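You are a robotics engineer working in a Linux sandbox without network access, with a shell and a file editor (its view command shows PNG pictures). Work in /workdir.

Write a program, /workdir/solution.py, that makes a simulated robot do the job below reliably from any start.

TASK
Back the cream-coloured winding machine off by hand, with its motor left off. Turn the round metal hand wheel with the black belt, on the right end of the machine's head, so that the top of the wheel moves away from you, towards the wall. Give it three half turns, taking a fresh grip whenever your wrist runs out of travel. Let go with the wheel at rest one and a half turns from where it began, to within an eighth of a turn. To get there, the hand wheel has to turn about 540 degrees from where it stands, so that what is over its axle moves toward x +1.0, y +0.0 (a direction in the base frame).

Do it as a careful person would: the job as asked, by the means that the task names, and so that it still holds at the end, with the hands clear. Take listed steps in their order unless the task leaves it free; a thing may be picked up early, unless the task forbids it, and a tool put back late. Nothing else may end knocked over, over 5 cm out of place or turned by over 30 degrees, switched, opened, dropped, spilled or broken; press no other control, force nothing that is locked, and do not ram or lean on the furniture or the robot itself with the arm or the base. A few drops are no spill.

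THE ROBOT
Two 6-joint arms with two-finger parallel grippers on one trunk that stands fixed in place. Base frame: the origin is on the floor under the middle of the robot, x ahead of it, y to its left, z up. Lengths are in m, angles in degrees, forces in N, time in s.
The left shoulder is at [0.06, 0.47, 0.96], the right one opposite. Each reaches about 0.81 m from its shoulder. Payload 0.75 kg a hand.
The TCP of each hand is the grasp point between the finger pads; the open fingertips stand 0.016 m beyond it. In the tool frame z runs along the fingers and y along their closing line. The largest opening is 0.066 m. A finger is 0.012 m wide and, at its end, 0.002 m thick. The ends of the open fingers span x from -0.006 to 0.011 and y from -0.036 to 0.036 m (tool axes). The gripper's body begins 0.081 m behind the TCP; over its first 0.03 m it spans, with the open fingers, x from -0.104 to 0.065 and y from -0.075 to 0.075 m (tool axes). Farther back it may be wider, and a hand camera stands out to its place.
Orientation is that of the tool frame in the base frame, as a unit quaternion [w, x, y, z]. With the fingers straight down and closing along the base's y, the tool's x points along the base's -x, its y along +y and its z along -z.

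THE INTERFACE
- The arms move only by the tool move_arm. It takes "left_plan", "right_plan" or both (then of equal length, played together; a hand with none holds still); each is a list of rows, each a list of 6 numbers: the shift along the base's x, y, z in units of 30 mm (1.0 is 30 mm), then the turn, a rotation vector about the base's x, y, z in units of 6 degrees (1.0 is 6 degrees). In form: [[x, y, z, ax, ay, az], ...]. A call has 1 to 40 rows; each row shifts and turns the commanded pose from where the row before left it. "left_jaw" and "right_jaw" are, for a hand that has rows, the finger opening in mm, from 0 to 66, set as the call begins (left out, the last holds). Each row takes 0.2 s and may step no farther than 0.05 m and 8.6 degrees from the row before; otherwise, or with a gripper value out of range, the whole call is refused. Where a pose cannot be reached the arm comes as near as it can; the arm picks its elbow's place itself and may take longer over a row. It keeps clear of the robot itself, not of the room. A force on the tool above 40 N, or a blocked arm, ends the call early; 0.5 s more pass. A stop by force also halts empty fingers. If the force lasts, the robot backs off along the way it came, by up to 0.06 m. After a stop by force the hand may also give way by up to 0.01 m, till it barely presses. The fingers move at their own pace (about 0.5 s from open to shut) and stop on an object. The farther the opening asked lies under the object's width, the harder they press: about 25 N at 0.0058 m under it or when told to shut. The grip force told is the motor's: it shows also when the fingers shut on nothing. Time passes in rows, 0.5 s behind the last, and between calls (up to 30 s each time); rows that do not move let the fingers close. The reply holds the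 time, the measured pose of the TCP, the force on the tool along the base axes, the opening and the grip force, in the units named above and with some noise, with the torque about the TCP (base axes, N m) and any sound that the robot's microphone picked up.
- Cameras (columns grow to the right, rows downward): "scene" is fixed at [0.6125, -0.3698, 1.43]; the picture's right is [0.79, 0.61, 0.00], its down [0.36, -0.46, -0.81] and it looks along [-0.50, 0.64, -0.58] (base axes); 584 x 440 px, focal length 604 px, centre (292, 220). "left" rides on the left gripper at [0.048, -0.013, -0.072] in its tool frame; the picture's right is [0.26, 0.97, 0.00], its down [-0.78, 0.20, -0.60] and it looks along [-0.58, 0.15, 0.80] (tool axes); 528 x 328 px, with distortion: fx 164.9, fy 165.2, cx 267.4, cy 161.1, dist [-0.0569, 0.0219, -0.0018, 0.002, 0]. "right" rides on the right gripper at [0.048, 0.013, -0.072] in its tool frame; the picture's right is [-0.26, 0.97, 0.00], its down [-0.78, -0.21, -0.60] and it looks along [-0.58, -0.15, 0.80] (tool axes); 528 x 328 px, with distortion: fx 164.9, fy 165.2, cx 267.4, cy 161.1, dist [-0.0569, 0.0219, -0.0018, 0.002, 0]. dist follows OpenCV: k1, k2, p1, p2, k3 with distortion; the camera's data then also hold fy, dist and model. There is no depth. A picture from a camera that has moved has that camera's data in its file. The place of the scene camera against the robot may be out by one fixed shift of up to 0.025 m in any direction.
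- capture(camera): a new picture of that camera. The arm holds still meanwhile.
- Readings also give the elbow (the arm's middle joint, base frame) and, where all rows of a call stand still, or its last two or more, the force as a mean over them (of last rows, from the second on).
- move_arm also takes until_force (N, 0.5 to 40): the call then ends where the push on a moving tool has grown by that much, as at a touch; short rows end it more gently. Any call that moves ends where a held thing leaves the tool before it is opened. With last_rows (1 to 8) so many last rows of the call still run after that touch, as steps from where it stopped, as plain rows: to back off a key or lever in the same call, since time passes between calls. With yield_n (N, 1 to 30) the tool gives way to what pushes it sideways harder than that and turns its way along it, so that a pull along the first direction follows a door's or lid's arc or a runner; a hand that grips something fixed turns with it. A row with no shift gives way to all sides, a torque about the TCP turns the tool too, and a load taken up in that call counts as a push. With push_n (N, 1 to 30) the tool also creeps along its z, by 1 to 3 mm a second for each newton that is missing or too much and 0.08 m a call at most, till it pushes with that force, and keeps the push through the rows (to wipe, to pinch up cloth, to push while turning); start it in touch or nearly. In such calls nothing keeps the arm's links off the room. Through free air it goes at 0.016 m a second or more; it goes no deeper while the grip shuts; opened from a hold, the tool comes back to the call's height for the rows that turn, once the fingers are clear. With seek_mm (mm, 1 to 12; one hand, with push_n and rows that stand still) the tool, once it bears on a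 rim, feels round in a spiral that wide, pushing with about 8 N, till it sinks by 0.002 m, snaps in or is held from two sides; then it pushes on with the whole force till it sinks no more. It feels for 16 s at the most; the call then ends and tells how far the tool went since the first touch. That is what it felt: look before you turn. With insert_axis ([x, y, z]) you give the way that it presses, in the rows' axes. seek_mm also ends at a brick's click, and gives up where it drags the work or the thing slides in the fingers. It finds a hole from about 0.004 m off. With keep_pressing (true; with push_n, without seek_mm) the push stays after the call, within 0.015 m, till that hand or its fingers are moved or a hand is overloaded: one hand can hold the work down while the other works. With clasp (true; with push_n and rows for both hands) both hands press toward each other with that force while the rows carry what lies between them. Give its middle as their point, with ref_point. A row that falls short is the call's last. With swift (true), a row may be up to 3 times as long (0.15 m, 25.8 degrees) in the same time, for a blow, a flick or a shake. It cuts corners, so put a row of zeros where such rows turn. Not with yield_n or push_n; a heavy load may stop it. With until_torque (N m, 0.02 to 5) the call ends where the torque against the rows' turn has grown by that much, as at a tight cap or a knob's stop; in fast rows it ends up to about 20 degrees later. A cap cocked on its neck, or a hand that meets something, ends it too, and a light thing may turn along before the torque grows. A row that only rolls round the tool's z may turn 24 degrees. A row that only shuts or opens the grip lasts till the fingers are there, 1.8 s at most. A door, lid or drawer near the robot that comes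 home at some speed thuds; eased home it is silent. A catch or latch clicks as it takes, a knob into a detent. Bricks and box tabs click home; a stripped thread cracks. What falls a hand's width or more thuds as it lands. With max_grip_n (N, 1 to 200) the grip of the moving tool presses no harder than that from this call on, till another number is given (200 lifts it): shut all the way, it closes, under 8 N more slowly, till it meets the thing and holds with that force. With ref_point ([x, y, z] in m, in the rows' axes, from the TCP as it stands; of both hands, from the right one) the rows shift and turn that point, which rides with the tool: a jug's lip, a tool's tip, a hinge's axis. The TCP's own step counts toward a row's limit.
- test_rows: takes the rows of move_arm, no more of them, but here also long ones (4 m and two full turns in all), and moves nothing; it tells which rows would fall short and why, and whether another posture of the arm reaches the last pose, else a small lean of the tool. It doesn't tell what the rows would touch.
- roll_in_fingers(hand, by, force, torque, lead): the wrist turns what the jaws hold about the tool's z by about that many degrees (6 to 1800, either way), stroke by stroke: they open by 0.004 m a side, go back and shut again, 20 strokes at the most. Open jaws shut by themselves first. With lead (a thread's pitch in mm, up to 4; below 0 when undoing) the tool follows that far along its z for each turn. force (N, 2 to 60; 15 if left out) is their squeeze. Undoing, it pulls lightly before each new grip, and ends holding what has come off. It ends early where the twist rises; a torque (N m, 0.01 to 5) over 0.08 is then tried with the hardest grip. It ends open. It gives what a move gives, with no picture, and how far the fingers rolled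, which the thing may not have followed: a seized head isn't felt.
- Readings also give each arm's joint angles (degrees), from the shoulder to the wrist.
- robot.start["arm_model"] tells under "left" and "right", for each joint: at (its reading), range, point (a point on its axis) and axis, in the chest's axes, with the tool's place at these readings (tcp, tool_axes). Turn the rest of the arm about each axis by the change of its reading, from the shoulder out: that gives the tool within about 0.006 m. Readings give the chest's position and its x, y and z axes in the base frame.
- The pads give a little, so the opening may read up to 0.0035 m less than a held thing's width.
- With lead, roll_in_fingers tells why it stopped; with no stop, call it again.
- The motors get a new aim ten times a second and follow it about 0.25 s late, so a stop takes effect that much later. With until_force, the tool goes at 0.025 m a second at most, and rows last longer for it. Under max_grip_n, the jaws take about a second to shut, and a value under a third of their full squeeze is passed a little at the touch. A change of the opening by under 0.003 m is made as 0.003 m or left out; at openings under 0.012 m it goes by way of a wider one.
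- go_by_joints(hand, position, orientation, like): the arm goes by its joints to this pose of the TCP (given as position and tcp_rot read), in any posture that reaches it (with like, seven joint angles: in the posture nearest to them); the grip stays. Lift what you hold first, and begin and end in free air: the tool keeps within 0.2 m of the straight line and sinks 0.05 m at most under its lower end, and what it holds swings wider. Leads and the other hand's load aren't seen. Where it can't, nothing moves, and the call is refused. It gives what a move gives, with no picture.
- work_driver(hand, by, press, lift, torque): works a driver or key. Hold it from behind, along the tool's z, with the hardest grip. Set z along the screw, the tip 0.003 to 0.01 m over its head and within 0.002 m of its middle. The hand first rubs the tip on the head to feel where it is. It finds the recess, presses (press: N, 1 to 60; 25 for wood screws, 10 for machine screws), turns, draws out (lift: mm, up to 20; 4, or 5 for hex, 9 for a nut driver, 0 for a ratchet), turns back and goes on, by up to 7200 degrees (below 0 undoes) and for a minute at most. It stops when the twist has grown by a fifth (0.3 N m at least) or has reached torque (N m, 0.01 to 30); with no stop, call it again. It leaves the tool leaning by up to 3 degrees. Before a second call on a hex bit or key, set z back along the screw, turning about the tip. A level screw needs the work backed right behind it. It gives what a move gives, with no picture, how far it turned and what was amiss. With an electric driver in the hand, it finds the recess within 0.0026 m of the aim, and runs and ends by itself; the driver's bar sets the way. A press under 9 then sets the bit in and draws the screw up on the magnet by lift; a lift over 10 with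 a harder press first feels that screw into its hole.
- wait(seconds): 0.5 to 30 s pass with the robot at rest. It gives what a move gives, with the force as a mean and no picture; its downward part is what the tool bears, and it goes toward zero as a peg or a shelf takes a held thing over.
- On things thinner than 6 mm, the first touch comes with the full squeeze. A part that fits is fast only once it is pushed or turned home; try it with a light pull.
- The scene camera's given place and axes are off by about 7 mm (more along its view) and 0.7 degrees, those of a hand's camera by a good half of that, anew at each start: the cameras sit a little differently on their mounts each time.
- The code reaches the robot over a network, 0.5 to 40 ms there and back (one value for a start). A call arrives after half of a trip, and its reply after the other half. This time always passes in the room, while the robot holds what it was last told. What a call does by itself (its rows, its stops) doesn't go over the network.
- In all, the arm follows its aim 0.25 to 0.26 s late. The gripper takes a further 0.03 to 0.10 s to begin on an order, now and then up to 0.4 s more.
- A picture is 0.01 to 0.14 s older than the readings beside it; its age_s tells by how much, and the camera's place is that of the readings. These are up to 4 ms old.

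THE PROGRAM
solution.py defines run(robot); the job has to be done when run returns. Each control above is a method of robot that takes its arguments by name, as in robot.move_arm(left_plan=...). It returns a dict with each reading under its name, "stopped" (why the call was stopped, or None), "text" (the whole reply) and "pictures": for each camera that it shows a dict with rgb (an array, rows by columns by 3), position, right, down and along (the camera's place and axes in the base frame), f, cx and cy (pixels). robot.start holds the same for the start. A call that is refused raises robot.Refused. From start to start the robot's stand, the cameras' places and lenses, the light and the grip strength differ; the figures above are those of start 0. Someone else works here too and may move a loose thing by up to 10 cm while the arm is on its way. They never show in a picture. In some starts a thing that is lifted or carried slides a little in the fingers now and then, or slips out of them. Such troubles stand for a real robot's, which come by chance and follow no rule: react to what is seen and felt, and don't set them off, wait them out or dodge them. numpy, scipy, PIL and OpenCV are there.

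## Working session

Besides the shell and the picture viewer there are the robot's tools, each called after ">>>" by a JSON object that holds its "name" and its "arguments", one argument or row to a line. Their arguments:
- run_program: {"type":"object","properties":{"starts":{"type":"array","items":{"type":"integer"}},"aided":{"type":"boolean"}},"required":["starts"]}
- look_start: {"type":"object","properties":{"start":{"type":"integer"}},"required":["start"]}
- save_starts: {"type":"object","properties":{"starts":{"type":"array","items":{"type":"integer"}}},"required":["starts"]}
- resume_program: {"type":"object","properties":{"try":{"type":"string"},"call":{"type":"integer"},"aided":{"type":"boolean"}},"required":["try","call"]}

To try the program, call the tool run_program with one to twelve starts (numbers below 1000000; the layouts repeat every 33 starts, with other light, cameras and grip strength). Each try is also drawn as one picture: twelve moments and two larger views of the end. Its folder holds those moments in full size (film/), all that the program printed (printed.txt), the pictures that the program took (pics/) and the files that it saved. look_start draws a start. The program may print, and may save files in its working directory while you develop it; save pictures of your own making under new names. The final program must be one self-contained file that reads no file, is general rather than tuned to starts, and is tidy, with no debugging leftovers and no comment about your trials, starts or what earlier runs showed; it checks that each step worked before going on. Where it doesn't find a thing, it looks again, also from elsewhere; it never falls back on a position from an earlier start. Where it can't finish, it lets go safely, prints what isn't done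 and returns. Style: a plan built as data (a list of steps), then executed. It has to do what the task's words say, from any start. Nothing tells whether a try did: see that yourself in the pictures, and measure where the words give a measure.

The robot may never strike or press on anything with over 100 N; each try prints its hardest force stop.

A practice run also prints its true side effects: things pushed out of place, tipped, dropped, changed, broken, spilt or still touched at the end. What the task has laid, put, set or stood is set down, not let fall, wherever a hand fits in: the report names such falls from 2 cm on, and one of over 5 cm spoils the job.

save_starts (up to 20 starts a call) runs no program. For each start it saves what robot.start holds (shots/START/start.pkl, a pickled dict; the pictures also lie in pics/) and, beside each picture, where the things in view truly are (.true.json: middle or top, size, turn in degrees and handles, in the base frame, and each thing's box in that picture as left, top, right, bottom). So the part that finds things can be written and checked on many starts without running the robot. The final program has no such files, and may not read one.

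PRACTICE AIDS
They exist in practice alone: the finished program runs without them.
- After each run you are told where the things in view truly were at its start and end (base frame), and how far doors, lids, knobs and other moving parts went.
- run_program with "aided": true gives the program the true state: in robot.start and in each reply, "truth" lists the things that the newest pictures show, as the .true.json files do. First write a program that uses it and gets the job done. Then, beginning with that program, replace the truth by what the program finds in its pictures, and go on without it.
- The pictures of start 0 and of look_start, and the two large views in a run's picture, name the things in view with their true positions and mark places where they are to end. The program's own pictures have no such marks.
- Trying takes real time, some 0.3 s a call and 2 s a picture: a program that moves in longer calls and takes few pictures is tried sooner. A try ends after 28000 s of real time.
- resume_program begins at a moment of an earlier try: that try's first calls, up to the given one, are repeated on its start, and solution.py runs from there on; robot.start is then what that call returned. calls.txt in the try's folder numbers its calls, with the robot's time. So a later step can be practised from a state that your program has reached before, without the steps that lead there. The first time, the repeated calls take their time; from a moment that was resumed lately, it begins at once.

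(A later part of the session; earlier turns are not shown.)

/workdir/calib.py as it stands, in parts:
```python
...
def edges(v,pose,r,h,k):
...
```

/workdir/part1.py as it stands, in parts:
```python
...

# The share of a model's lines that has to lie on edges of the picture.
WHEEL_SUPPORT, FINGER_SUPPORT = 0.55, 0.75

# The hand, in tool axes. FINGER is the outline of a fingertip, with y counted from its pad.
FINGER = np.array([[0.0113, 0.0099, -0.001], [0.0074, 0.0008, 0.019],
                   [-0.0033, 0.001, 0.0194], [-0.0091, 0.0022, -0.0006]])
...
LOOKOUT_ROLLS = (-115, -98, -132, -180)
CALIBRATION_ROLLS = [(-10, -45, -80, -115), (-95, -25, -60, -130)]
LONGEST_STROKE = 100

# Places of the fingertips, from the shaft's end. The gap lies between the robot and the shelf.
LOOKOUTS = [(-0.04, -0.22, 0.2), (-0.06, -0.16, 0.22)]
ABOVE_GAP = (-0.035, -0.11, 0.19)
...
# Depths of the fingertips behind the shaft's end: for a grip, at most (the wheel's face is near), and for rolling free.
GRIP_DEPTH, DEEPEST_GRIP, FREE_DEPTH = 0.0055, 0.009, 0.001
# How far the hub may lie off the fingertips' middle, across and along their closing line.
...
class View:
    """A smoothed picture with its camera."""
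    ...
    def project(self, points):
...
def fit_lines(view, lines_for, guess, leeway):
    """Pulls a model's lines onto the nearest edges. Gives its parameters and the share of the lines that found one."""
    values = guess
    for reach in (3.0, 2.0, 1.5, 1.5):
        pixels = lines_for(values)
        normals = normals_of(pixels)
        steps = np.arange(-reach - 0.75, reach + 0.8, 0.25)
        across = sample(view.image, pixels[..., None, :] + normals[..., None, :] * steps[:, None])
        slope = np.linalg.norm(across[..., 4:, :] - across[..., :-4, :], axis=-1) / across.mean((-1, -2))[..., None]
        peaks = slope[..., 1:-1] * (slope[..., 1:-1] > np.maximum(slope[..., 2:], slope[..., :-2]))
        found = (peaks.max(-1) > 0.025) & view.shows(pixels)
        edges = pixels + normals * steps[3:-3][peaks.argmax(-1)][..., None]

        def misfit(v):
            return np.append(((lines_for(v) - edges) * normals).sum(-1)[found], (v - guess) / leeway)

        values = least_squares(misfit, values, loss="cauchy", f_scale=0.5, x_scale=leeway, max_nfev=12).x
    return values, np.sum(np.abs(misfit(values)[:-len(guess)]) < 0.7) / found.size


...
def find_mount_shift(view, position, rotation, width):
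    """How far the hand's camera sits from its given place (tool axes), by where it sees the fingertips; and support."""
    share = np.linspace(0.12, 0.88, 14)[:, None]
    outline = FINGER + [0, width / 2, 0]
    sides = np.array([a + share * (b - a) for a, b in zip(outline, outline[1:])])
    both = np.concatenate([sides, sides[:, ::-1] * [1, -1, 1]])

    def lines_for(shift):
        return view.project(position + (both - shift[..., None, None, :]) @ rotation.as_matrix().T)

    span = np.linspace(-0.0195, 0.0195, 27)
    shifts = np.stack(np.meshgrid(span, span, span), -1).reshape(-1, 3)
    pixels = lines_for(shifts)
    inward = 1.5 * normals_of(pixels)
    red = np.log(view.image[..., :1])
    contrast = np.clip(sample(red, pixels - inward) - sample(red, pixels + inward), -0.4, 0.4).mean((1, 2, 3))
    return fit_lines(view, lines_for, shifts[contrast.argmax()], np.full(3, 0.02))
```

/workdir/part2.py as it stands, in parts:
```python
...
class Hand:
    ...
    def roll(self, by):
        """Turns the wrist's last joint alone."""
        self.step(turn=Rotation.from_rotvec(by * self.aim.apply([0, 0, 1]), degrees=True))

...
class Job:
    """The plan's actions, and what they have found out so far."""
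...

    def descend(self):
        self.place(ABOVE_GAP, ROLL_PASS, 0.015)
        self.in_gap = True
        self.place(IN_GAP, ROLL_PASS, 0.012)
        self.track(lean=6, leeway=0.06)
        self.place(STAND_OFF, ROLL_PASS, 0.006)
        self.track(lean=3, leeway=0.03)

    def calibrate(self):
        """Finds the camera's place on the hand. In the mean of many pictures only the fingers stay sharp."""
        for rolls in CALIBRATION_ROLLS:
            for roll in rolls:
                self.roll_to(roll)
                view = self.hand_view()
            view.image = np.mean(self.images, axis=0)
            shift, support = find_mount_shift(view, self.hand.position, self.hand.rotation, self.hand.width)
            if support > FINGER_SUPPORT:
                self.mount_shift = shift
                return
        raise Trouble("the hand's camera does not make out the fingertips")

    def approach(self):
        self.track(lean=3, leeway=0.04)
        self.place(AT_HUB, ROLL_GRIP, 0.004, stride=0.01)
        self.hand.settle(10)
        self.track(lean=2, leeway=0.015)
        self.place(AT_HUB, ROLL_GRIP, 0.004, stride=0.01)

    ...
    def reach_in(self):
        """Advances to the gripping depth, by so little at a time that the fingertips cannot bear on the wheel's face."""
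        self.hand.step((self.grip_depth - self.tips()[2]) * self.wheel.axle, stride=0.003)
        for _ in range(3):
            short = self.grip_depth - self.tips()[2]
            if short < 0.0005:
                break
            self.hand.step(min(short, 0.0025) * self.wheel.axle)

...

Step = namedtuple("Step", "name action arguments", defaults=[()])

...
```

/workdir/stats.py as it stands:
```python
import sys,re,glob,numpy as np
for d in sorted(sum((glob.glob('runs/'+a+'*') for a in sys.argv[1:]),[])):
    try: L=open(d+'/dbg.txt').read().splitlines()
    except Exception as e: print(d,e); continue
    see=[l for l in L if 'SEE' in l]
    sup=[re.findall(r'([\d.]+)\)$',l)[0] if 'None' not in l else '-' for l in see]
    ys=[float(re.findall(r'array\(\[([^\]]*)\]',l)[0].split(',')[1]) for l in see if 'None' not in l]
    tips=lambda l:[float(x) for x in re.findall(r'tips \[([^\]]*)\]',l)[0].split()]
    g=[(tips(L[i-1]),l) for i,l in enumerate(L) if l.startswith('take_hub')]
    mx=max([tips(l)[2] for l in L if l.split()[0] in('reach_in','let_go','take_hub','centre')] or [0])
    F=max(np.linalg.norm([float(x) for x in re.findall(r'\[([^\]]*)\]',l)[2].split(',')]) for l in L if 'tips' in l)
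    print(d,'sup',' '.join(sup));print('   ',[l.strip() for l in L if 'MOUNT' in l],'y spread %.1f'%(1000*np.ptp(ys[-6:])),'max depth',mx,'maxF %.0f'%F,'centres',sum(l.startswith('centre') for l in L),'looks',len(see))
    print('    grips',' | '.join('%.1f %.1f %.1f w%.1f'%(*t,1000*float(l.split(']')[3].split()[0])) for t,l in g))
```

```bash
cd /workdir && sed -i "s/for i,l in enumerate(L) if l.startswith('take_hub')\]/for i,l in enumerate(L) if l.startswith('take_hub') and L[i-1].startswith('reach_in')]/" stats.py && python3 stats.py 012_start5 012_start7 012_start8 012_start9; grep -v -e stroke -e SEE runs/012_start9/dbg.txt | cut -c1-170 | sed -n '24,80p'
```

```text
runs/012_start5 sup 0.8 0.79 0.71 0.8 0.83 0.71 0.74 0.74 0.71 0.73 0.74 0.68 0.71
    ['MOUNT (array([ 0.0036, -0.0014,  0.0041]), np.float64(0.9761904761904762))'] y spread 0.2 max depth 7.7 maxF 17 centres 0 looks 13
    grips 0.5 0.1 5.3 w0.0 | -1.1 -0.1 7.1 w32.0 | -1.3 0.5 6.7 w31.8 | -1.0 2.1 6.3 w31.8 | -1.1 1.7 6.7 w31.8 | -0.4 0.4 7.0 w31.8 | -0.3 -0.1 7.2 w32.0
runs/012_start7 sup 0.61 0.91 0.85 0.82 0.82 0.78 0.77 0.76 0.76 0.78 0.79 0.74 0.76
    ['MOUNT (array([ 0.0003,  0.0027, -0.0012]), np.float64(0.7738095238095238))'] y spread 0.3 max depth 7.6 maxF 18 centres 0 looks 13
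    grips 1.3 1.3 6.2 w0.0 | -0.7 2.6 7.3 w31.9 | -1.6 3.1 7.1 w31.9 | -1.8 1.4 6.7 w31.9 | -1.3 1.1 7.0 w31.9 | 0.3 -0.3 7.6 w31.9 | 0.6 0.2 6.7 w31.9
runs/012_start8 sup 0.89 0.88 0.75 0.76 0.77 0.72 0.72 0.73 0.79 0.76 0.76 0.74 0.72
    ['MOUNT (array([-0.0027,  0.0025, -0.0017]), np.float64(0.9166666666666666))'] y spread 0.2 max depth 7.4 maxF 21 centres 0 looks 13
    grips 0.3 -0.8 5.9 w31.8 | -0.4 0.8 5.9 w31.9 | -1.0 2.6 5.8 w32.0 | -1.2 2.6 5.7 w31.9 | -0.9 1.8 5.4 w31.8 | 0.7 -0.0 5.6 w0.0 | 0.4 -0.8 7.1 w32.0
runs/012_start9 sup 0.86 0.87 0.75 0.76 0.72 0.74 0.7 0.75 0.75 0.77 0.73 0.72
    ['MOUNT (array([ 0.0045,  0.0004, -0.0084]), np.float64(1.0))'] y spread 0.5 max depth 6.0 maxF 18 centres 0 looks 12
    grips 0.2 1.2 5.6 w32.9 | 0.1 1.6 5.6 w32.9 | -0.8 2.5 5.6 w32.9 | -0.2 2.5 5.6 w32.9 | -3.0 2.5 5.2 w33.0 | -0.8 2.6 5.1 w32.9
place        42.7  [0.3925, -0.0356, 0.8415] [-57.0, -76.3, -87.0] [-9.7, -4.5, 6.1] 0.0659 0.1 tips [-1.8  0.4 -8.7] turned 0.0
take_hub     43.8  [0.393, -0.0359, 0.8414] [-57.0, -76.3, -87.0] [-7.3, -4.1, 6.3] 0.0659 0.0 tips [-1.4  0.6 -9. ] turned 0.0
roll_to      44.9  [0.393, -0.0362, 0.8406] [-57.4, -76.3, -87.0] [-8.1, -7.4, 6.7] 0.0659 0.0 tips [-1.7  1.5 -9.3] turned 0.0
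   TRUE [0.0]
reach_in     47.3  [0.3946, -0.0221, 0.8415] [-56.4, -74.7, -86.3] [-8.9, -8.8, 8.0] 0.0659 0.0 tips [0.1 1.6 4.8] turned 0.0
reach_in     48.4  [0.3947, -0.0219, 0.8415] [-56.4, -74.7, -86.3] [-7.9, -7.5, 7.5] 0.0659 0.1 tips [0.2 1.6 5. ] turned 0.0
reach_in     49.5  [0.3946, -0.0213, 0.8419] [-56.3, -74.7, -86.3] [-5.2, -5.2, 5.5] 0.0659 0.1 tips [0.2 1.2 5.6] turned 0.0
take_hub     51.2  [0.3949, -0.0214, 0.8428] [-56.3, -75.0, -86.6] [-1.3, -4.4, 5.7] 0.0329 31.7 tips [0.9 0.4 5.5] turned 0.0
let_go       59.3  [0.3951, -0.0215, 0.8419] [-56.6, -74.7, 3.7] [-3.8, -3.7, 5.6] 0.0659 0.1 tips [2.4 0.3 5.4] turned 90.1
let_go       60.6  [0.3948, -0.0249, 0.8403] [-56.9, -75.0, 3.5] [4.1, 3.9, 1.4] 0.0659 0.0 tips [3.7 1.2 2. ] turned 90.1
take_hub     61.7  [0.3947, -0.0251, 0.8401] [-56.9, -75.0, 3.5] [3.5, 3.2, 1.2] 0.0659 0.0 tips [3.9 1.3 1.8] turned 90.1
roll_to      65.6  [0.3944, -0.0269, 0.8389] [-56.5, -75.3, -86.8] [3.7, 1.5, 1.1] 0.0659 0.0 tips [-0.9  3.9 -0.1] turned 90.1
   TRUE [-90.8]
reach_in     67.3  [0.3936, -0.0233, 0.8402] [-56.0, -75.1, -86.7] [-9.3, -7.1, 6.3] 0.0659 0.0 tips [-0.9  2.3  3.4] turned 90.1
reach_in     68.4  [0.3937, -0.0219, 0.8405] [-55.9, -74.9, -86.5] [-7.1, -7.8, 5.3] 0.0659 0.0 tips [-0.7  2.1  4.8] turned 90.1
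reach_in     69.5  [0.3943, -0.0212, 0.8412] [-55.9, -74.9, -86.5] [-11.5, -11.6, 7.5] 0.0659 0.1 tips [0.1 1.6 5.6] turned 90.1
take_hub     71.2  [0.3949, -0.0213, 0.8427] [-56.2, -75.0, -86.2] [-7.7, -7.5, 7.7] 0.0329 32.4 tips [1.1 0.4 5.5] turned 90.1
let_go       78.7  [0.3954, -0.0215, 0.8427] [-56.6, -75.0, 3.7] [-7.9, -7.3, 7.1] 0.0658 0.1 tips [ 1.5 -0.5  5.3] turned 179.7
let_go       80.0  [0.3965, -0.0251, 0.8415] [-56.9, -75.2, 3.5] [3.3, 4.2, 3.3] 0.0659 0.0 tips [ 2.9 -1.2  1.7] turned 179.7
take_hub     81.1  [0.3955, -0.0259, 0.8398] [-56.9, -75.3, 3.5] [5.6, 4.2, -0.7] 0.0659 0.0 tips [4.2 0.3 0.8] turned 179.7
roll_to      85.0  [0.3943, -0.0265, 0.8384] [-56.6, -75.2, -86.1] [1.2, 1.1, -0.9] 0.0659 0.1 tips [-0.8  4.2  0.2] turned 179.7
   TRUE [-183.6]
reach_in     86.8  [0.393, -0.0236, 0.8386] [-56.2, -75.0, -86.1] [-7.8, -7.1, 4.6] 0.0659 0.1 tips [-2.   3.5  3.4] turned 179.7
reach_in     87.9  [0.3938, -0.0214, 0.84] [-56.2, -74.8, -86.1] [-11.0, -11.4, 5.9] 0.0659 0.0 tips [-0.8  2.5  5.6] turned 179.7
take_hub     89.6  [0.3945, -0.0211, 0.8425] [-56.2, -75.1, -86.2] [-1.6, -5.1, 4.8] 0.0329 32.3 tips [0.6 0.2 6. ] turned 179.7
let_go       97.6  [0.3941, -0.0216, 0.8412] [-56.7, -74.8, 3.9] [-3.1, -3.1, 2.8] 0.0659 0.0 tips [2.4 1.2 5.5] turned 269.2
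let_go       98.9  [0.3949, -0.0245, 0.8395] [-56.9, -74.8, 3.9] [5.0, 4.6, 0.4] 0.0659 0.1 tips [4.3 1.  2.5] turned 269.2
let_go       100.0  [0.3948, -0.029, 0.8371] [-57.2, -75.2, 3.7] [5.3, 5.6, -2.6] 0.0659 0.0 tips [ 6.5  1.9 -2. ] turned 269.2
take_hub     101.1  [0.3941, -0.0297, 0.8362] [-57.3, -75.2, 3.7] [4.3, 4.2, -3.7] 0.0659 0.0 tips [ 7.1  2.8 -2.7] turned 269.2
roll_to      105.2  [0.3931, -0.0303, 0.8361] [-57.2, -75.4, -86.8] [-1.2, 0.6, -2.4] 0.0659 0.1 tips [-2.8  5.8 -3.3] turned 269.2
   TRUE [-279.6]
reach_in     107.2  [0.3937, -0.0238, 0.8387] [-56.8, -74.7, -86.6] [-6.8, -6.0, 3.3] 0.0659 0.0 tips [-1.5  3.7  3.4] turned 269.2
reach_in     108.3  [0.3945, -0.0216, 0.8403] [-56.7, -74.4, -86.4] [-7.1, -9.2, 3.7] 0.0659 0.1 tips [-0.2  2.5  5.6] turned 269.2
take_hub     110.0  [0.395, -0.0213, 0.843] [-56.6, -74.7, -86.5] [-2.6, -3.3, 2.1] 0.0329 32.2 tips [1.2 0.1 5.9] turned 269.2
let_go       118.0  [0.3949, -0.0214, 0.8429] [-56.5, -74.8, 4.1] [2.7, 0.4, 1.8] 0.0659 0.0 tips [ 1.1 -0.1  5.8] turned 359.4
let_go       119.3  [0.3953, -0.0257, 0.8412] [-56.8, -75.1, 3.9] [5.0, 4.4, -1.3] 0.0659 0.0 tips [2.8 0.  1.5] turned 359.4
take_hub     120.4  [0.3948, -0.0262, 0.8403] [-56.8, -75.1, 3.8] [6.6, 5.3, -1.2] 0.0659 0.0 tips [3.5 0.8 1. ] turned 359.4
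roll_to      124.5  [0.394, -0.0269, 0.8387] [-56.9, -74.9, -86.2] [4.9, 4.1, -4.4] 0.0659 0.0 tips [-1.1  3.8  0.3] turned 359.4
   TRUE [-373.1]
reach_in     126.2  [0.3913, -0.0238, 0.8386] [-56.7, -74.7, -86.2] [-4.6, -5.7, 0.1] 0.0659 0.1 tips [-4.   3.2  3.1] turned 359.4
reach_in     127.3  [0.3916, -0.022, 0.8393] [-56.6, -74.5, -86.2] [-7.3, -6.7, 2.0] 0.0659 0.1 tips [-3.5  2.6  4.9] turned 359.4
reach_in     128.4  [0.392, -0.0217, 0.8396] [-56.6, -74.4, -86.2] [-8.1, -10.1, 3.0] 0.0658 0.0 tips [-3.   2.5  5.2] turned 359.4
take_hub     130.1  [0.3924, -0.0215, 0.8423] [-56.6, -74.7, -86.2] [-7.8, -7.0, 3.7] 0.033 32.1 tips [-1.7 -0.   5.5] turned 359.4
let_go       138.2  [0.3949, -0.0214, 0.8435] [-56.6, -74.7, 4.2] [-5.0, -6.5, 5.0] 0.0658 0.0 tips [ 0.7 -0.2  5.6] turned 449.3
let_go       139.5  [0.3945, -0.0236, 0.8415] [-56.7, -74.8, 4.1] [4.7, 5.3, -1.4] 0.0659 0.0 tips [2.4 0.9 3.3] turned 449.3
let_go       140.6  [0.3947, -0.0272, 0.84] [-57.0, -75.1, 3.9] [5.0, 6.3, -3.3] 0.0659 0.0 tips [ 3.9  1.2 -0.3] turned 449.3
take_hub     141.7  [0.3946, -0.0281, 0.8398] [-57.1, -75.1, 3.9] [3.8, 4.4, -4.8] 0.0659 0.2 tips [ 4.   1.3 -1.2] turned 449.3
roll_to      145.8  [0.3955, -0.0302, 0.839] [-57.4, -75.2, -86.7] [5.1, 3.5, -5.0] 0.0659 0.0 tips [ 0.2  4.1 -3.3] turned 449.3
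   TRUE [-465.9]
reach_in     147.7  [0.3945, -0.0233, 0.8401] [-57.0, -74.2, -86.2] [-6.0, -6.8, 1.1] 0.0659 0.1 tips [-0.6  2.9  3.5] turned 449.3
reach_in     148.8  [0.3941, -0.0217, 0.8404] [-56.8, -74.0, -86.2] [-6.7, -9.5, 1.0] 0.0659 0.1 tips [-0.8  2.6  5.1] turned 449.3
take_hub     150.5  [0.3939, -0.0215, 0.843] [-57.0, -74.3, -86.1] [-5.7, -6.8, 3.1] 0.0329 32.0 tips [-0.1 -0.1  5.4] turned 449.3
let_go       158.6  [0.3952, -0.0214, 0.845] [-56.8, -74.7, 4.0] [-3.0, -4.7, 3.0] 0.0658 0.1 tips [-0.6 -0.8  5.5] turned 539.2
let_go       159.9  [0.3953, -0.0251, 0.8434] [-57.2, -75.0, 4.0] [6.5, 6.0, -2.5] 0.0659 0.1 tips [ 0.8 -0.3  1.8] turned 539.2
withdraw     161.4  [0.3951, -0.0253, 0.8432] [-57.2, -75.0, 4.0] [4.7, 5.4, -2.3] 0.0659 0.2 tips [ 1.  -0.1  1.5] turned 539.2
withdraw     163.5  [0.3935, -0.0665, 0.8435] [-61.0, -78.4, 3.1] [8.3, 7.2, -11.9] 0.0659 0.0 tips [ -0.5   1.4 -39.6] turned 539.2
roll_to      166.8  [0.3922, -0.0669, 0.8457] [-61.3, -78.2, -68.3] [-1.2, 0.3, -8.2] 0.0659 0.1 tips [ -2.3  -2.9 -40. ] turned 539.2
```

```bash
cd /workdir && cat > chk.py <<'EOF'
import pickle,glob,numpy as np,cv2
from part1 import *
import part1
from PIL import Image
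np.set_printoptions(precision=1,suppress=True)
tiles=[]
for d in sorted(glob.glob('runs/01[012]_*')):
    log=pickle.load(open(d+'/log.pkl','rb'))
    imgs=[];rd=None;last=None;n=0
    for tag,k,r in log:
        if 'right_position' in r: rd=r
        if k.get('camera')=='right':
            v=View(r['pictures']['right']);imgs.append(v.image)
            if tag=='calibrate':
                n+=1
                if n==4: last=(v,rd,len(imgs));break
    if not last: continue
    v,rd,_=last;v.image=np.mean(imgs,0)
    P=np.array(rd['right_position']);R=Rotation.from_quat(np.roll(rd['right_tcp_rot'],-1))
    s,u=find_mount_shift(v,P,R,rd['right_width'])
    share=np.linspace(0.12,0.88,14)[:,None];o=FINGER+[0,rd['right_width']/2,0]
    sides=np.array([a+share*(b-a) for a,b in zip(o,o[1:])]);both=np.concatenate([sides,sides[:,::-1]*[1,-1,1]])
    lf=lambda sh:v.project(P+(both-sh[...,None,None,:])@R.as_matrix().T)
    rng=np.random.default_rng(0);wrong=[]
    for i in range(25):
        s2,u2=fit_lines(v,lf,s+rng.normal(0,0.004,3),np.full(3,0.02))
        if np.linalg.norm(s2-s)>0.0015: wrong.append((round(u2,2),round(1000*(s2-s)[2],1)))
    print(d,s*1000,round(u,2),'best wrong',[(float(a),float(b)) for a,b in sorted(wrong)[-2:]])
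    if u<0.87:
        im=np.clip((v.image[85:185,170:370]-20)*1.6,0,255).astype(np.uint8);im=cv2.resize(im,None,fx=4,fy=4,interpolation=cv2.INTER_CUBIC)
        for p in lf(s).reshape(-1,2): cv2.circle(im,tuple(((p-[170,85]+0.5)*4).astype(int).tolist()),1,(0,255,0),-1)
        tiles.append(im)
while len(tiles)%2: tiles.append(tiles[0]*0)
Image.fromarray(np.vstack([np.hstack(tiles[i:i+2]) for i in range(0,min(len(tiles),4),2)])).save('mchk.png')
EOF
python3 chk.py
```

```text
runs/010_start100 [ 6.9  6.4 -7. ] 0.88 best wrong [(0.57, 4.7), (0.67, -8.3)]
runs/010_start101 [-1.6 -1.2  2.7] 0.96 best wrong [(0.58, 7.6), (0.74, -7.5)]
runs/010_start102 [-0.8  0.8 -1.8] 0.95 best wrong [(0.5, -9.9), (0.5, 5.9)]
runs/010_start103 [-5.3 -0.5  9.5] 0.85 best wrong [(0.54, -4.5), (0.62, 1.7)]
runs/010_start105 [0.8 3.  3.5] 1.0 best wrong [(0.49, -8.9), (0.58, 4.9)]
runs/010_start106 [0.9 1.  0.2] 0.95 best wrong [(0.54, 6.4), (0.57, -9.1)]
runs/010_start107 [1.7 0.2 3.8] 0.92 best wrong [(0.56, -7.5), (0.63, 1.8)]
runs/010_start108 [-1.4 -1.5  6.1] 0.92 best wrong [(0.5, -8.2), (0.67, 1.9)]
runs/010_start109 [ 2.9  4.1 -2.6] 0.87 best wrong [(0.63, -10.2), (0.68, 2.6)]
runs/010_start110 [ 1.1 -1.3  1.5] 0.92 best wrong [(0.46, 6.9), (0.49, 7.3)]
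runs/010_start111 [-0.5  0.7  2.1] 0.92 best wrong [(0.49, 6.5), (0.52, -4.6)]
runs/011_start103 [-5.1 -0.4  9.7] 0.88 best wrong [(0.51, 9.7), (0.54, -5.1)]
runs/011_start104 [-4.3  3.4  2.3] 0.88 best wrong [(0.54, 9.6), (0.56, 2.0)]
runs/011_start105 [0.9 3.2 3.3] 1.0 best wrong [(0.5, -9.1), (0.63, 5.4)]
runs/011_start107 [2.1 0.4 3.4] 0.87 best wrong [(0.61, -6.0), (0.65, 2.1)]
runs/011_start111 [-0.7  0.5  2.3] 0.9 best wrong [(0.62, 1.6), (0.63, -4.9)]
runs/011_start112 [-3.2  2.1  5.4] 1.0 best wrong [(0.46, 7.3), (0.54, 5.9)]
runs/011_start113 [-3.   9.1  3.1] 0.95 best wrong [(0.6, 4.5), (0.61, 4.4)]
runs/011_start114 [-1.6 -4.2  6.3] 1.0 best wrong [(0.6, 8.8), (0.61, 6.7)]
runs/012_start10 [ 4.9  3.4 -5.5] 0.96 best wrong [(0.57, 5.9), (0.62, -8.0)]
runs/012_start11 [-6.5  5.  -0.8] 1.0 best wrong [(0.63, -5.9), (0.73, -8.6)]
runs/012_start12 [ 3.4  0.6 -1.7] 0.98 best wrong [(0.52, 8.8), (0.55, -2.5)]
runs/012_start5 [ 3.6 -1.4  4.1] 0.98 best wrong [(0.5, -8.2), (0.52, 6.9)]
runs/012_start6 [ 2.7  1.9 -1.6] 0.83 best wrong [(0.46, 0.8), (0.6, -6.2)]
runs/012_start7 [ 0.3  2.7 -1.2] 0.77 best wrong [(0.6, 5.8), (0.68, 3.1)]
runs/012_start8 [-2.7  2.5 -1.7] 0.92 best wrong [(0.49, 6.6), (0.5, -8.0)]
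runs/012_start9 [ 4.5  0.4 -8.4] 1.0 best wrong [(0.6, -8.3), (0.64, 6.0)]
```

View /workdir/mchk.png

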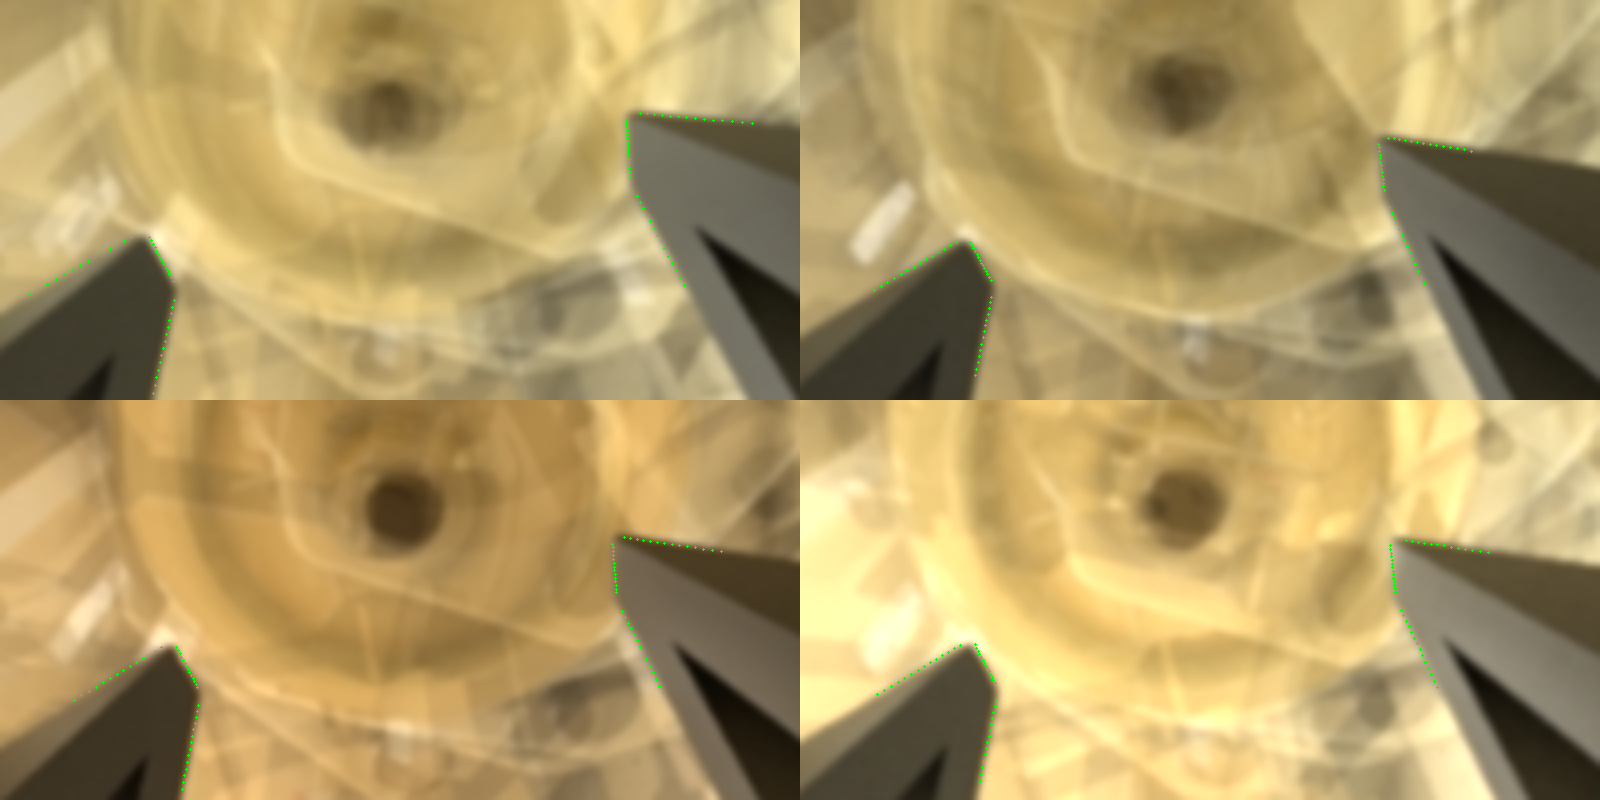

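```bash
cd /workdir && python3 - <<'EOF'
s=open('part1.py').read()
s=s.replace('''# The share of a model's lines that has to lie on edges of the picture.
WHEEL_SUPPORT, FINGER_SUPPORT = 0.55, 0.75
''','''# Support is the share of a model's lines that lies on edges of a picture. A wheel needs this much.
WHEEL_SUPPORT = 0.55
''')
s=s.replace('''CALIBRATION_ROLLS = [(-10, -45, -80, -115), (-95, -25, -60, -130)]
LONGEST_STROKE = 100
''','''LONGEST_STROKE = 100
# Rounds of the camera's calibration: the rolls to take pictures at, and the support that the fingertips then need.
CALIBRATION = [((-10, -45, -80, -115), 0.8), ((-95, -25, -60, -130), 0.65)]
''')
s=s.replace("= 0.0055, 0.009, 0.001","= 0.005, 0.0085, 0.001")
s=s.replace('''"""How far the hand's camera sits from its given place (tool axes), by where it sees the fingertips; and support."""''','''"""The hand camera's shift from its given place (tool axes), by where it sees the fingertips, and its support."""''')
s=s.replace('''"""Pulls a model's lines onto the nearest edges. Gives its parameters and the share of the lines that found one."""''','''"""Pulls a model's lines onto the nearest edges. Gives its parameters and their support."""''')
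open('part1.py','w').write(s)
s=open('part2.py').read()
s=s.replace("for rolls in CALIBRATION_ROLLS:","for rolls, needed in CALIBRATION:").replace("support > FINGER_SUPPORT","support > needed")
s=s.replace('''"""Advances to the gripping depth, by so little at a time that the fingertips cannot bear on the wheel's face."""''','''"""Advances to the gripping depth, the last of it in short steps: the wheel's face lies just beyond."""''')
s=s.replace('''    def approach(self):
''','''    def approach(self):
        """Lines the fingers up just short of the hub, and once more when the joints have settled."""
''')
s=s.replace('''    def descend(self):
''','''    def descend(self):
        """Takes the hand down between robot and shelf, to face the wheel."""
''')
a=s.index('Step = namedtuple')
s=s[:a]+'''# A step marked `always` is taken even after an earlier one has failed.
Step = namedtuple("Step", "name action arguments always", defaults=[(), False])

PLAN = [
    Step("survey the bench", Job.survey),
    Step("level the wrist", Job.level_wrist),
    Step("sight the wheel", Job.sight_wheel),
    Step("come down in front of the wheel", Job.descend),
    Step("calibrate the hand's camera", Job.calibrate),
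    Step("approach the hub", Job.approach),
    Step("first half turn", Job.turn_to, (180,)),
    Step("second half turn", Job.turn_to, (360,)),
    Step("third half turn", Job.turn_to, (540,)),
    Step("take the hand clear", Job.withdraw, always=True),
]


def run(robot):
    job = Job(robot)
    undone = []
    for step in PLAN:
        if undone and not step.always:
            undone.append(step.name)
            continue
        try:
            step.action(job, *step.arguments)
        except (Trouble, robot.Refused) as trouble:
            undone.append(f"{step.name} ({trouble})")
    print(f"The wheel is turned by {job.turned:.0f} degrees.")
    if undone:
        print("Not done:", "; ".join(undone))
'''
open('part2.py','w').write(s)
EOF
cat part1.py part2.py > solution.py && python3 -c "import solution" && awk 'length>120{print FILENAME": "FNR": "length}' solution.py; python3 -m pyflakes solution.py 2>/dev/null; sed -n '1,62p' solution.py; sed -n '/- moving/,$p' solution.py
```

```text
"""Backs the winding machine off by one and a half turns of its hand wheel.

The right hand comes in level along the axle, pinches the wheel's hub and rolls its wrist. Between shelf and table the
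wrist has room for little more than a quarter turn, so each half turn takes two grips. The wheel is plain all round, so
its turn is counted from the wrist's roll while the hub is held. Lengths are in m and angles in degrees.
"""
from collections import namedtuple
from contextlib import suppress
from itertools import product

import cv2
import numpy as np
from scipy.ndimage import map_coordinates
from scipy.optimize import least_squares
from scipy.spatial.transform import Rotation

# The wheel. A positive turn about AXLE, which points into the machine, takes the wheel's top toward +x.
AXLE, UP = np.array([0.0, 1.0, 0.0]), np.array([0.0, 0.0, 1.0])
# Its round edges as (radius, depth behind the shaft's end): shaft, hub, dish floor, inside and outside of the rim.
RINGS = np.array([[0.009, 0.0], [0.016, 0.0014], [0.048, 0.0153], [0.052, 0.0075], [0.0642, 0.0063]])
HUB_WIDTH = 2 * RINGS[1, 0]

# Support is the share of a model's lines that lies on edges of a picture. A wheel needs this much.
WHEEL_SUPPORT = 0.55

# The hand, in tool axes. FINGER is the outline of a fingertip, with y counted from its pad.
FINGER = np.array([[0.0113, 0.0099, -0.001], [0.0074, 0.0008, 0.019],
                   [-0.0033, 0.001, 0.0194], [-0.0091, 0.0022, -0.0006]])
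TIP_MIDDLE = np.array([0.001, 0.0, 0.019])
OPEN, SHUT = 66, 0

# Rolls of the hand: where its bulky side points, from straight up (0) by way of the robot (-90) to straight down.
ROLL_PASS, ROLL_GRIP = -90, -110
LOOKOUT_ROLLS = (-115, -98, -132, -180)
LONGEST_STROKE = 100
# Rounds of the camera's calibration: the rolls to take pictures at, and the support that the fingertips then need.
CALIBRATION = [((-10, -45, -80, -115), 0.8), ((-95, -25, -60, -130), 0.65)]

# Places of the fingertips, from the shaft's end. The gap lies between the robot and the shelf.
LOOKOUTS = [(-0.04, -0.22, 0.2), (-0.06, -0.16, 0.22)]
ABOVE_GAP = (-0.035, -0.11, 0.19)
IN_GAP = (-0.02, -0.11, 0.02)
STAND_OFF = (0.0, -0.05, 0.0)
AT_HUB = (0.0, -0.008, 0.0)

# Depths of the fingertips behind the shaft's end: for a grip, at most (the wheel's face is near), and for rolling free.
GRIP_DEPTH, DEEPEST_GRIP, FREE_DEPTH = 0.005, 0.0085, 0.001
# How far the hub may lie off the fingertips' middle, across and along their closing line.
OFF_CENTRE = np.array([0.004, 0.007])
# How far the hand would creep on after a move, as its joints' friction lets go.
CREEP = 0.0015

# Places of the TCP: free air for turning the wrist over, and a sweep along the bench for a wheel not seen so far.
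FREE_AIR = np.array([0.33, -0.22, 1.16])
SWEEP = [np.array([0.36, y, 1.08]) for y in (-0.24, -0.14, -0.34)]
LEVEL_JOINTS = [20, 0, 0, 100, -80, -70, -60]

Wheel = namedtuple("Wheel", "point axle support")


class Trouble(Exception):
    """A step could not be done."""
# ---------------------------------------------------------------- moving

def level_hand(axle, roll):
    """The tool's orientation with its fingers along the axle, at this roll."""
    up = unit(np.cross(np.cross(axle, UP), axle))
    upright = Rotation.from_matrix(np.column_stack([-up, np.cross(axle, -up), axle]))
    return Rotation.from_rotvec(roll * axle, degrees=True) * upright


class Hand:
    """The right hand. Its joints are soft, so what it is told (aim) and where it is (reading) differ."""

    def __init__(self, robot):
        self.robot = robot
        self.reading = robot.start
        self.aim = self.rotation

    @property
    def position(self):
        return np.array(self.reading["right_position"])

    @property
    def rotation(self):
        return Rotation.from_quat(np.roll(self.reading["right_tcp_rot"], -1))

    @property
    def width(self):
        return self.reading["right_width"]

    def step(self, shift=(0, 0, 0), turn=Rotation.identity(), stride=0.02, rest=2, **options):
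        """Shifts and turns the aim, then rests."""
        swing = turn.as_rotvec(degrees=True)
        count = int(min(40 - rest, 1 + max(np.linalg.norm(shift) // stride, np.linalg.norm(swing) // 6)))
        row = np.append(np.divide(shift, 0.03), swing / 6) / count
        self.reading = self.robot.move_arm(right_plan=[row.tolist()] * count + [[0.0] * 6] * rest, **options)
        if self.reading["stopped"]:
            self.aim = self.rotation
            raise Trouble(f"the hand was stopped ({self.reading['stopped']})")
        self.aim = turn * self.aim

    def roll(self, by):
        """Turns the wrist's last joint alone."""
        self.step(turn=Rotation.from_rotvec(by * self.aim.apply([0, 0, 1]), degrees=True))

    def go(self, position, rotation, tolerance, stride=0.02):
        """Moves until the reading is at this pose, adding what sag and friction take away."""
        for _ in range(6):
            self.step(position - self.position, rotation * self.rotation.inv(), stride)
            if np.linalg.norm(position - self.position) < tolerance:
                return
        if np.linalg.norm(position - self.position) > 2 * tolerance:
            raise Trouble("the hand does not get where it is sent")

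    def settle(self, seconds):
        self.reading = self.robot.wait(seconds=seconds)


# ---------------------------------------------------------------- the job

class Job:
    """The plan's actions, and what they have found out so far."""

    def __init__(self, robot):
        self.robot = robot
        self.hand = Hand(robot)
        self.wheel = None
        self.mount_shift = np.zeros(3)
        self.images = []
        self.grip_depth = GRIP_DEPTH
        self.correction = np.zeros(3)
        self.in_gap = False
        self.turned = 0.0

    def capture(self, camera):
        return View(self.robot.capture(camera=camera)["pictures"][camera])

    def hand_view(self):
        view = self.capture("right")
        view.origin += self.hand.rotation.apply(self.mount_shift)
        self.images.append(view.image)
        return view

    def track(self, lean, leeway):
        """Finds the wheel anew, within `leeway` of where it was; if need be from other rolls of the wrist."""
        for aside in (0, 25, -20, 10):
            if aside:
                self.hand.roll(aside)
            wheel = find_wheel(self.hand_view(), self.wheel.axle, lean)
            if aside:
                self.hand.roll(-aside)
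            if wheel and np.linalg.norm(wheel.point - self.wheel.point) < leeway:
                self.wheel = wheel
                return
        raise Trouble("the hand's camera has lost the wheel")

    def tips(self):
        """Where the fingertips' middle lies from the shaft's end, in tool axes: z is the depth."""
        return TIP_MIDDLE + self.hand.rotation.inv().apply(self.hand.position - self.wheel.point)

    def turn_between(self, first, second):
        return (second * first.inv()).as_rotvec(degrees=True) @ self.wheel.axle

    def roll_to(self, roll):
        self.hand.roll(self.turn_between(self.hand.rotation, level_hand(self.wheel.axle, roll)))

    def place(self, offset, roll, tolerance, stride=0.02):
        """Brings the fingertips to a place by the shaft's end, pointing along the axle."""
        rotation = level_hand(self.wheel.axle, roll)
        askew = level_hand(self.wheel.axle, 0) * level_hand(AXLE, 0).inv()
        self.hand.go(self.wheel.point + askew.apply(offset) - rotation.apply(TIP_MIDDLE), rotation, tolerance, stride)

    def holds_hub(self):
        return abs(self.hand.width - HUB_WIDTH) < 0.005

    # Steps that bring the hand to the wheel.

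    def survey(self):
        """Looks for the wheel with the scene camera; once more, if need be, with the hand out of the way."""
        self.wheel = find_wheel(View(self.robot.start["pictures"]["scene"]), AXLE, 3)
        self.hand.step(right_jaw=OPEN)
        self.hand.go(FREE_AIR, self.hand.rotation, 0.02)
        self.wheel = self.wheel or find_wheel(self.capture("scene"), AXLE, 3)

    def level_wrist(self):
        """Points the fingers along the axle, in the posture that leaves the wrist its roll."""
        rotation = level_hand(AXLE, ROLL_PASS)
        self.hand.reading = self.robot.go_by_joints(hand="right", position=FREE_AIR.tolist(), like=LEVEL_JOINTS,
                                                    orientation=np.roll(rotation.as_quat(), 1).tolist())
        self.hand.aim = rotation
        if self.hand.reading["stopped"] or (rotation * self.hand.rotation.inv()).magnitude() > np.radians(10):
            raise Trouble("the wrist did not come level")

    def sight_wheel(self):
        """Finds the wheel with the hand's camera, from well above the shelf. At any one roll a finger may hide it."""
        lookouts = [self.wheel.point + offset for offset in LOOKOUTS] if self.wheel else []
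        for position, roll in product(lookouts + SWEEP, LOOKOUT_ROLLS):
            self.hand.go(position, level_hand(AXLE, roll), 0.02)
            self.wheel = find_wheel(self.hand_view(), AXLE, 7.5)
            if self.wheel:
                return
        raise Trouble("no hand wheel is in sight")

    def descend(self):
        """Takes the hand down between robot and shelf, to face the wheel."""
        self.place(ABOVE_GAP, ROLL_PASS, 0.015)
        self.in_gap = True
        self.place(IN_GAP, ROLL_PASS, 0.012)
        self.track(lean=6, leeway=0.06)
        self.place(STAND_OFF, ROLL_PASS, 0.006)
        self.track(lean=3, leeway=0.03)

    def calibrate(self):
        """Finds the camera's place on the hand. In the mean of many pictures only the fingers stay sharp."""
        for rolls, needed in CALIBRATION:
            for roll in rolls:
                self.roll_to(roll)
                view = self.hand_view()
            view.image = np.mean(self.images, axis=0)
            shift, support = find_mount_shift(view, self.hand.position, self.hand.rotation, self.hand.width)
            if support > needed:
                self.mount_shift = shift
                return
        raise Trouble("the hand's camera does not make out the fingertips")

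    def approach(self):
        """Lines the fingers up just short of the hub, and once more when the joints have settled."""
        self.track(lean=3, leeway=0.04)
        self.place(AT_HUB, ROLL_GRIP, 0.004, stride=0.01)
        self.hand.settle(10)
        self.track(lean=2, leeway=0.015)
        self.place(AT_HUB, ROLL_GRIP, 0.004, stride=0.01)

    # Steps at the wheel.

    def reach_in(self):
        """Advances to the gripping depth, the last of it in short steps: the wheel's face lies just beyond."""
        self.hand.step((self.grip_depth - self.tips()[2]) * self.wheel.axle, stride=0.003)
        for _ in range(3):
            short = self.grip_depth - self.tips()[2]
            if short < 0.0005:
                break
            self.hand.step(min(short, 0.0025) * self.wheel.axle)

    def let_go(self):
        """Opens the fingers and draws them back until they can roll without brushing the wheel."""
        self.hand.step(rest=4, right_jaw=OPEN)
        if self.hand.width < 0.06:
            raise Trouble("the fingers do not open")
        for _ in range(5):
            if self.tips()[2] < FREE_DEPTH + 0.001:
                return
            self.hand.step((FREE_DEPTH - self.tips()[2] - CREEP) * self.wheel.axle, stride=0.004)
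        raise Trouble("the hand does not come away from the wheel")

    def reach_deeper(self):
        self.grip_depth = min(self.grip_depth + 0.0012, DEEPEST_GRIP)

    def take_hub(self):
        """Seats the open fingers round the hub and shuts them. Each seating makes up for what the last one was off."""
        for _ in range(7):
            self.hand.step(self.correction, stride=0.004)
            self.roll_to(ROLL_GRIP)
            self.track(lean=2, leeway=0.015)
            if (np.abs(self.tips()[:2]) > 2 * OFF_CENTRE).any():
                self.place(AT_HUB, ROLL_GRIP, 0.004, stride=0.01)
            self.reach_in()
            self.correction = -0.6 * self.hand.rotation.apply(self.tips() * [1, 1, 0])
            if (np.abs(self.tips()[:2]) < OFF_CENTRE).all():
                self.hand.step(-CREEP * self.wheel.axle, rest=5, right_jaw=SHUT)
                if self.holds_hub():
                    return
                self.reach_deeper()
            self.let_go()
        raise Trouble("the fingers get no hold on the hub")

    def stroke(self, by):
        """Rolls the hub on, in parts, so that a lost hold leaves little of the count in doubt."""
        for _ in range(3):
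            before = self.hand.rotation
            with suppress(Trouble):
                self.hand.roll(by / 3)
            rolled = self.turn_between(before, self.hand.rotation)
            if not self.holds_hub():
                self.turned += rolled / 2
                self.reach_deeper()
                return
            self.turned += rolled
            if self.hand.reading["stopped"]:
                return

    def turn_to(self, goal):
        """Turns the wheel on until it is `goal` from where it began, with a fresh grip for each stroke."""
        for _ in range(5):
            left = goal - self.turned
            self.take_hub()
            self.stroke(left / np.ceil(left / LONGEST_STROKE))
            self.let_go()
            if goal - self.turned < 8:
                return
        raise Trouble("the wheel does not come round")

    def withdraw(self):
        """Opens the fingers and takes the hand out of the gap, the way it came."""
        self.hand.step(rest=4, right_jaw=OPEN)
        if self.in_gap:
            if self.tips()[2] > STAND_OFF[1]:
                self.hand.step(0.012 * UP - 0.04 * self.wheel.axle, stride=0.008)
                self.roll_to(ROLL_PASS)
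                self.place(IN_GAP, ROLL_PASS, 0.015)
            self.place(ABOVE_GAP, ROLL_PASS, 0.02)
            self.in_gap = False


# A step marked `always` is taken even after an earlier one has failed.
Step = namedtuple("Step", "name action arguments always", defaults=[(), False])

PLAN = [
    Step("survey the bench", Job.survey),
    Step("level the wrist", Job.level_wrist),
    Step("sight the wheel", Job.sight_wheel),
    Step("come down in front of the wheel", Job.descend),
    Step("calibrate the hand's camera", Job.calibrate),
    Step("approach the hub", Job.approach),
    Step("first half turn", Job.turn_to, (180,)),
    Step("second half turn", Job.turn_to, (360,)),
    Step("third half turn", Job.turn_to, (540,)),
    Step("take the hand clear", Job.withdraw, always=True),
]


def run(robot):
    job = Job(robot)
    undone = []
    for step in PLAN:
        if undone and not step.always:
            undone.append(step.name)
            continue
        try:
            step.action(job, *step.arguments)
        except (Trouble, robot.Refused) as trouble:
            undone.append(f"{step.name} ({trouble})")
    print(f"The wheel is turned by {job.turned:.0f} degrees.")
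    if undone:
        print("Not done:", "; ".join(undone))
```

```bash
cd /workdir && sed -i "s/^# Places of the fingertips, from the shaft's end\./# Places of the hand's tip, from the shaft's end./" part1.py && sed -i 's/if self.tips()\[2\] > STAND_OFF\[1\]:/if self.tips()[2] > (STAND_OFF[1] + IN_GAP[1]) \/ 2:/' part2.py && cat part1.py part2.py > solution.py && python3 -c "import solution" && grep -n -e "open(" -e pickle -e truth solution.py
```

```text
(no output)
```

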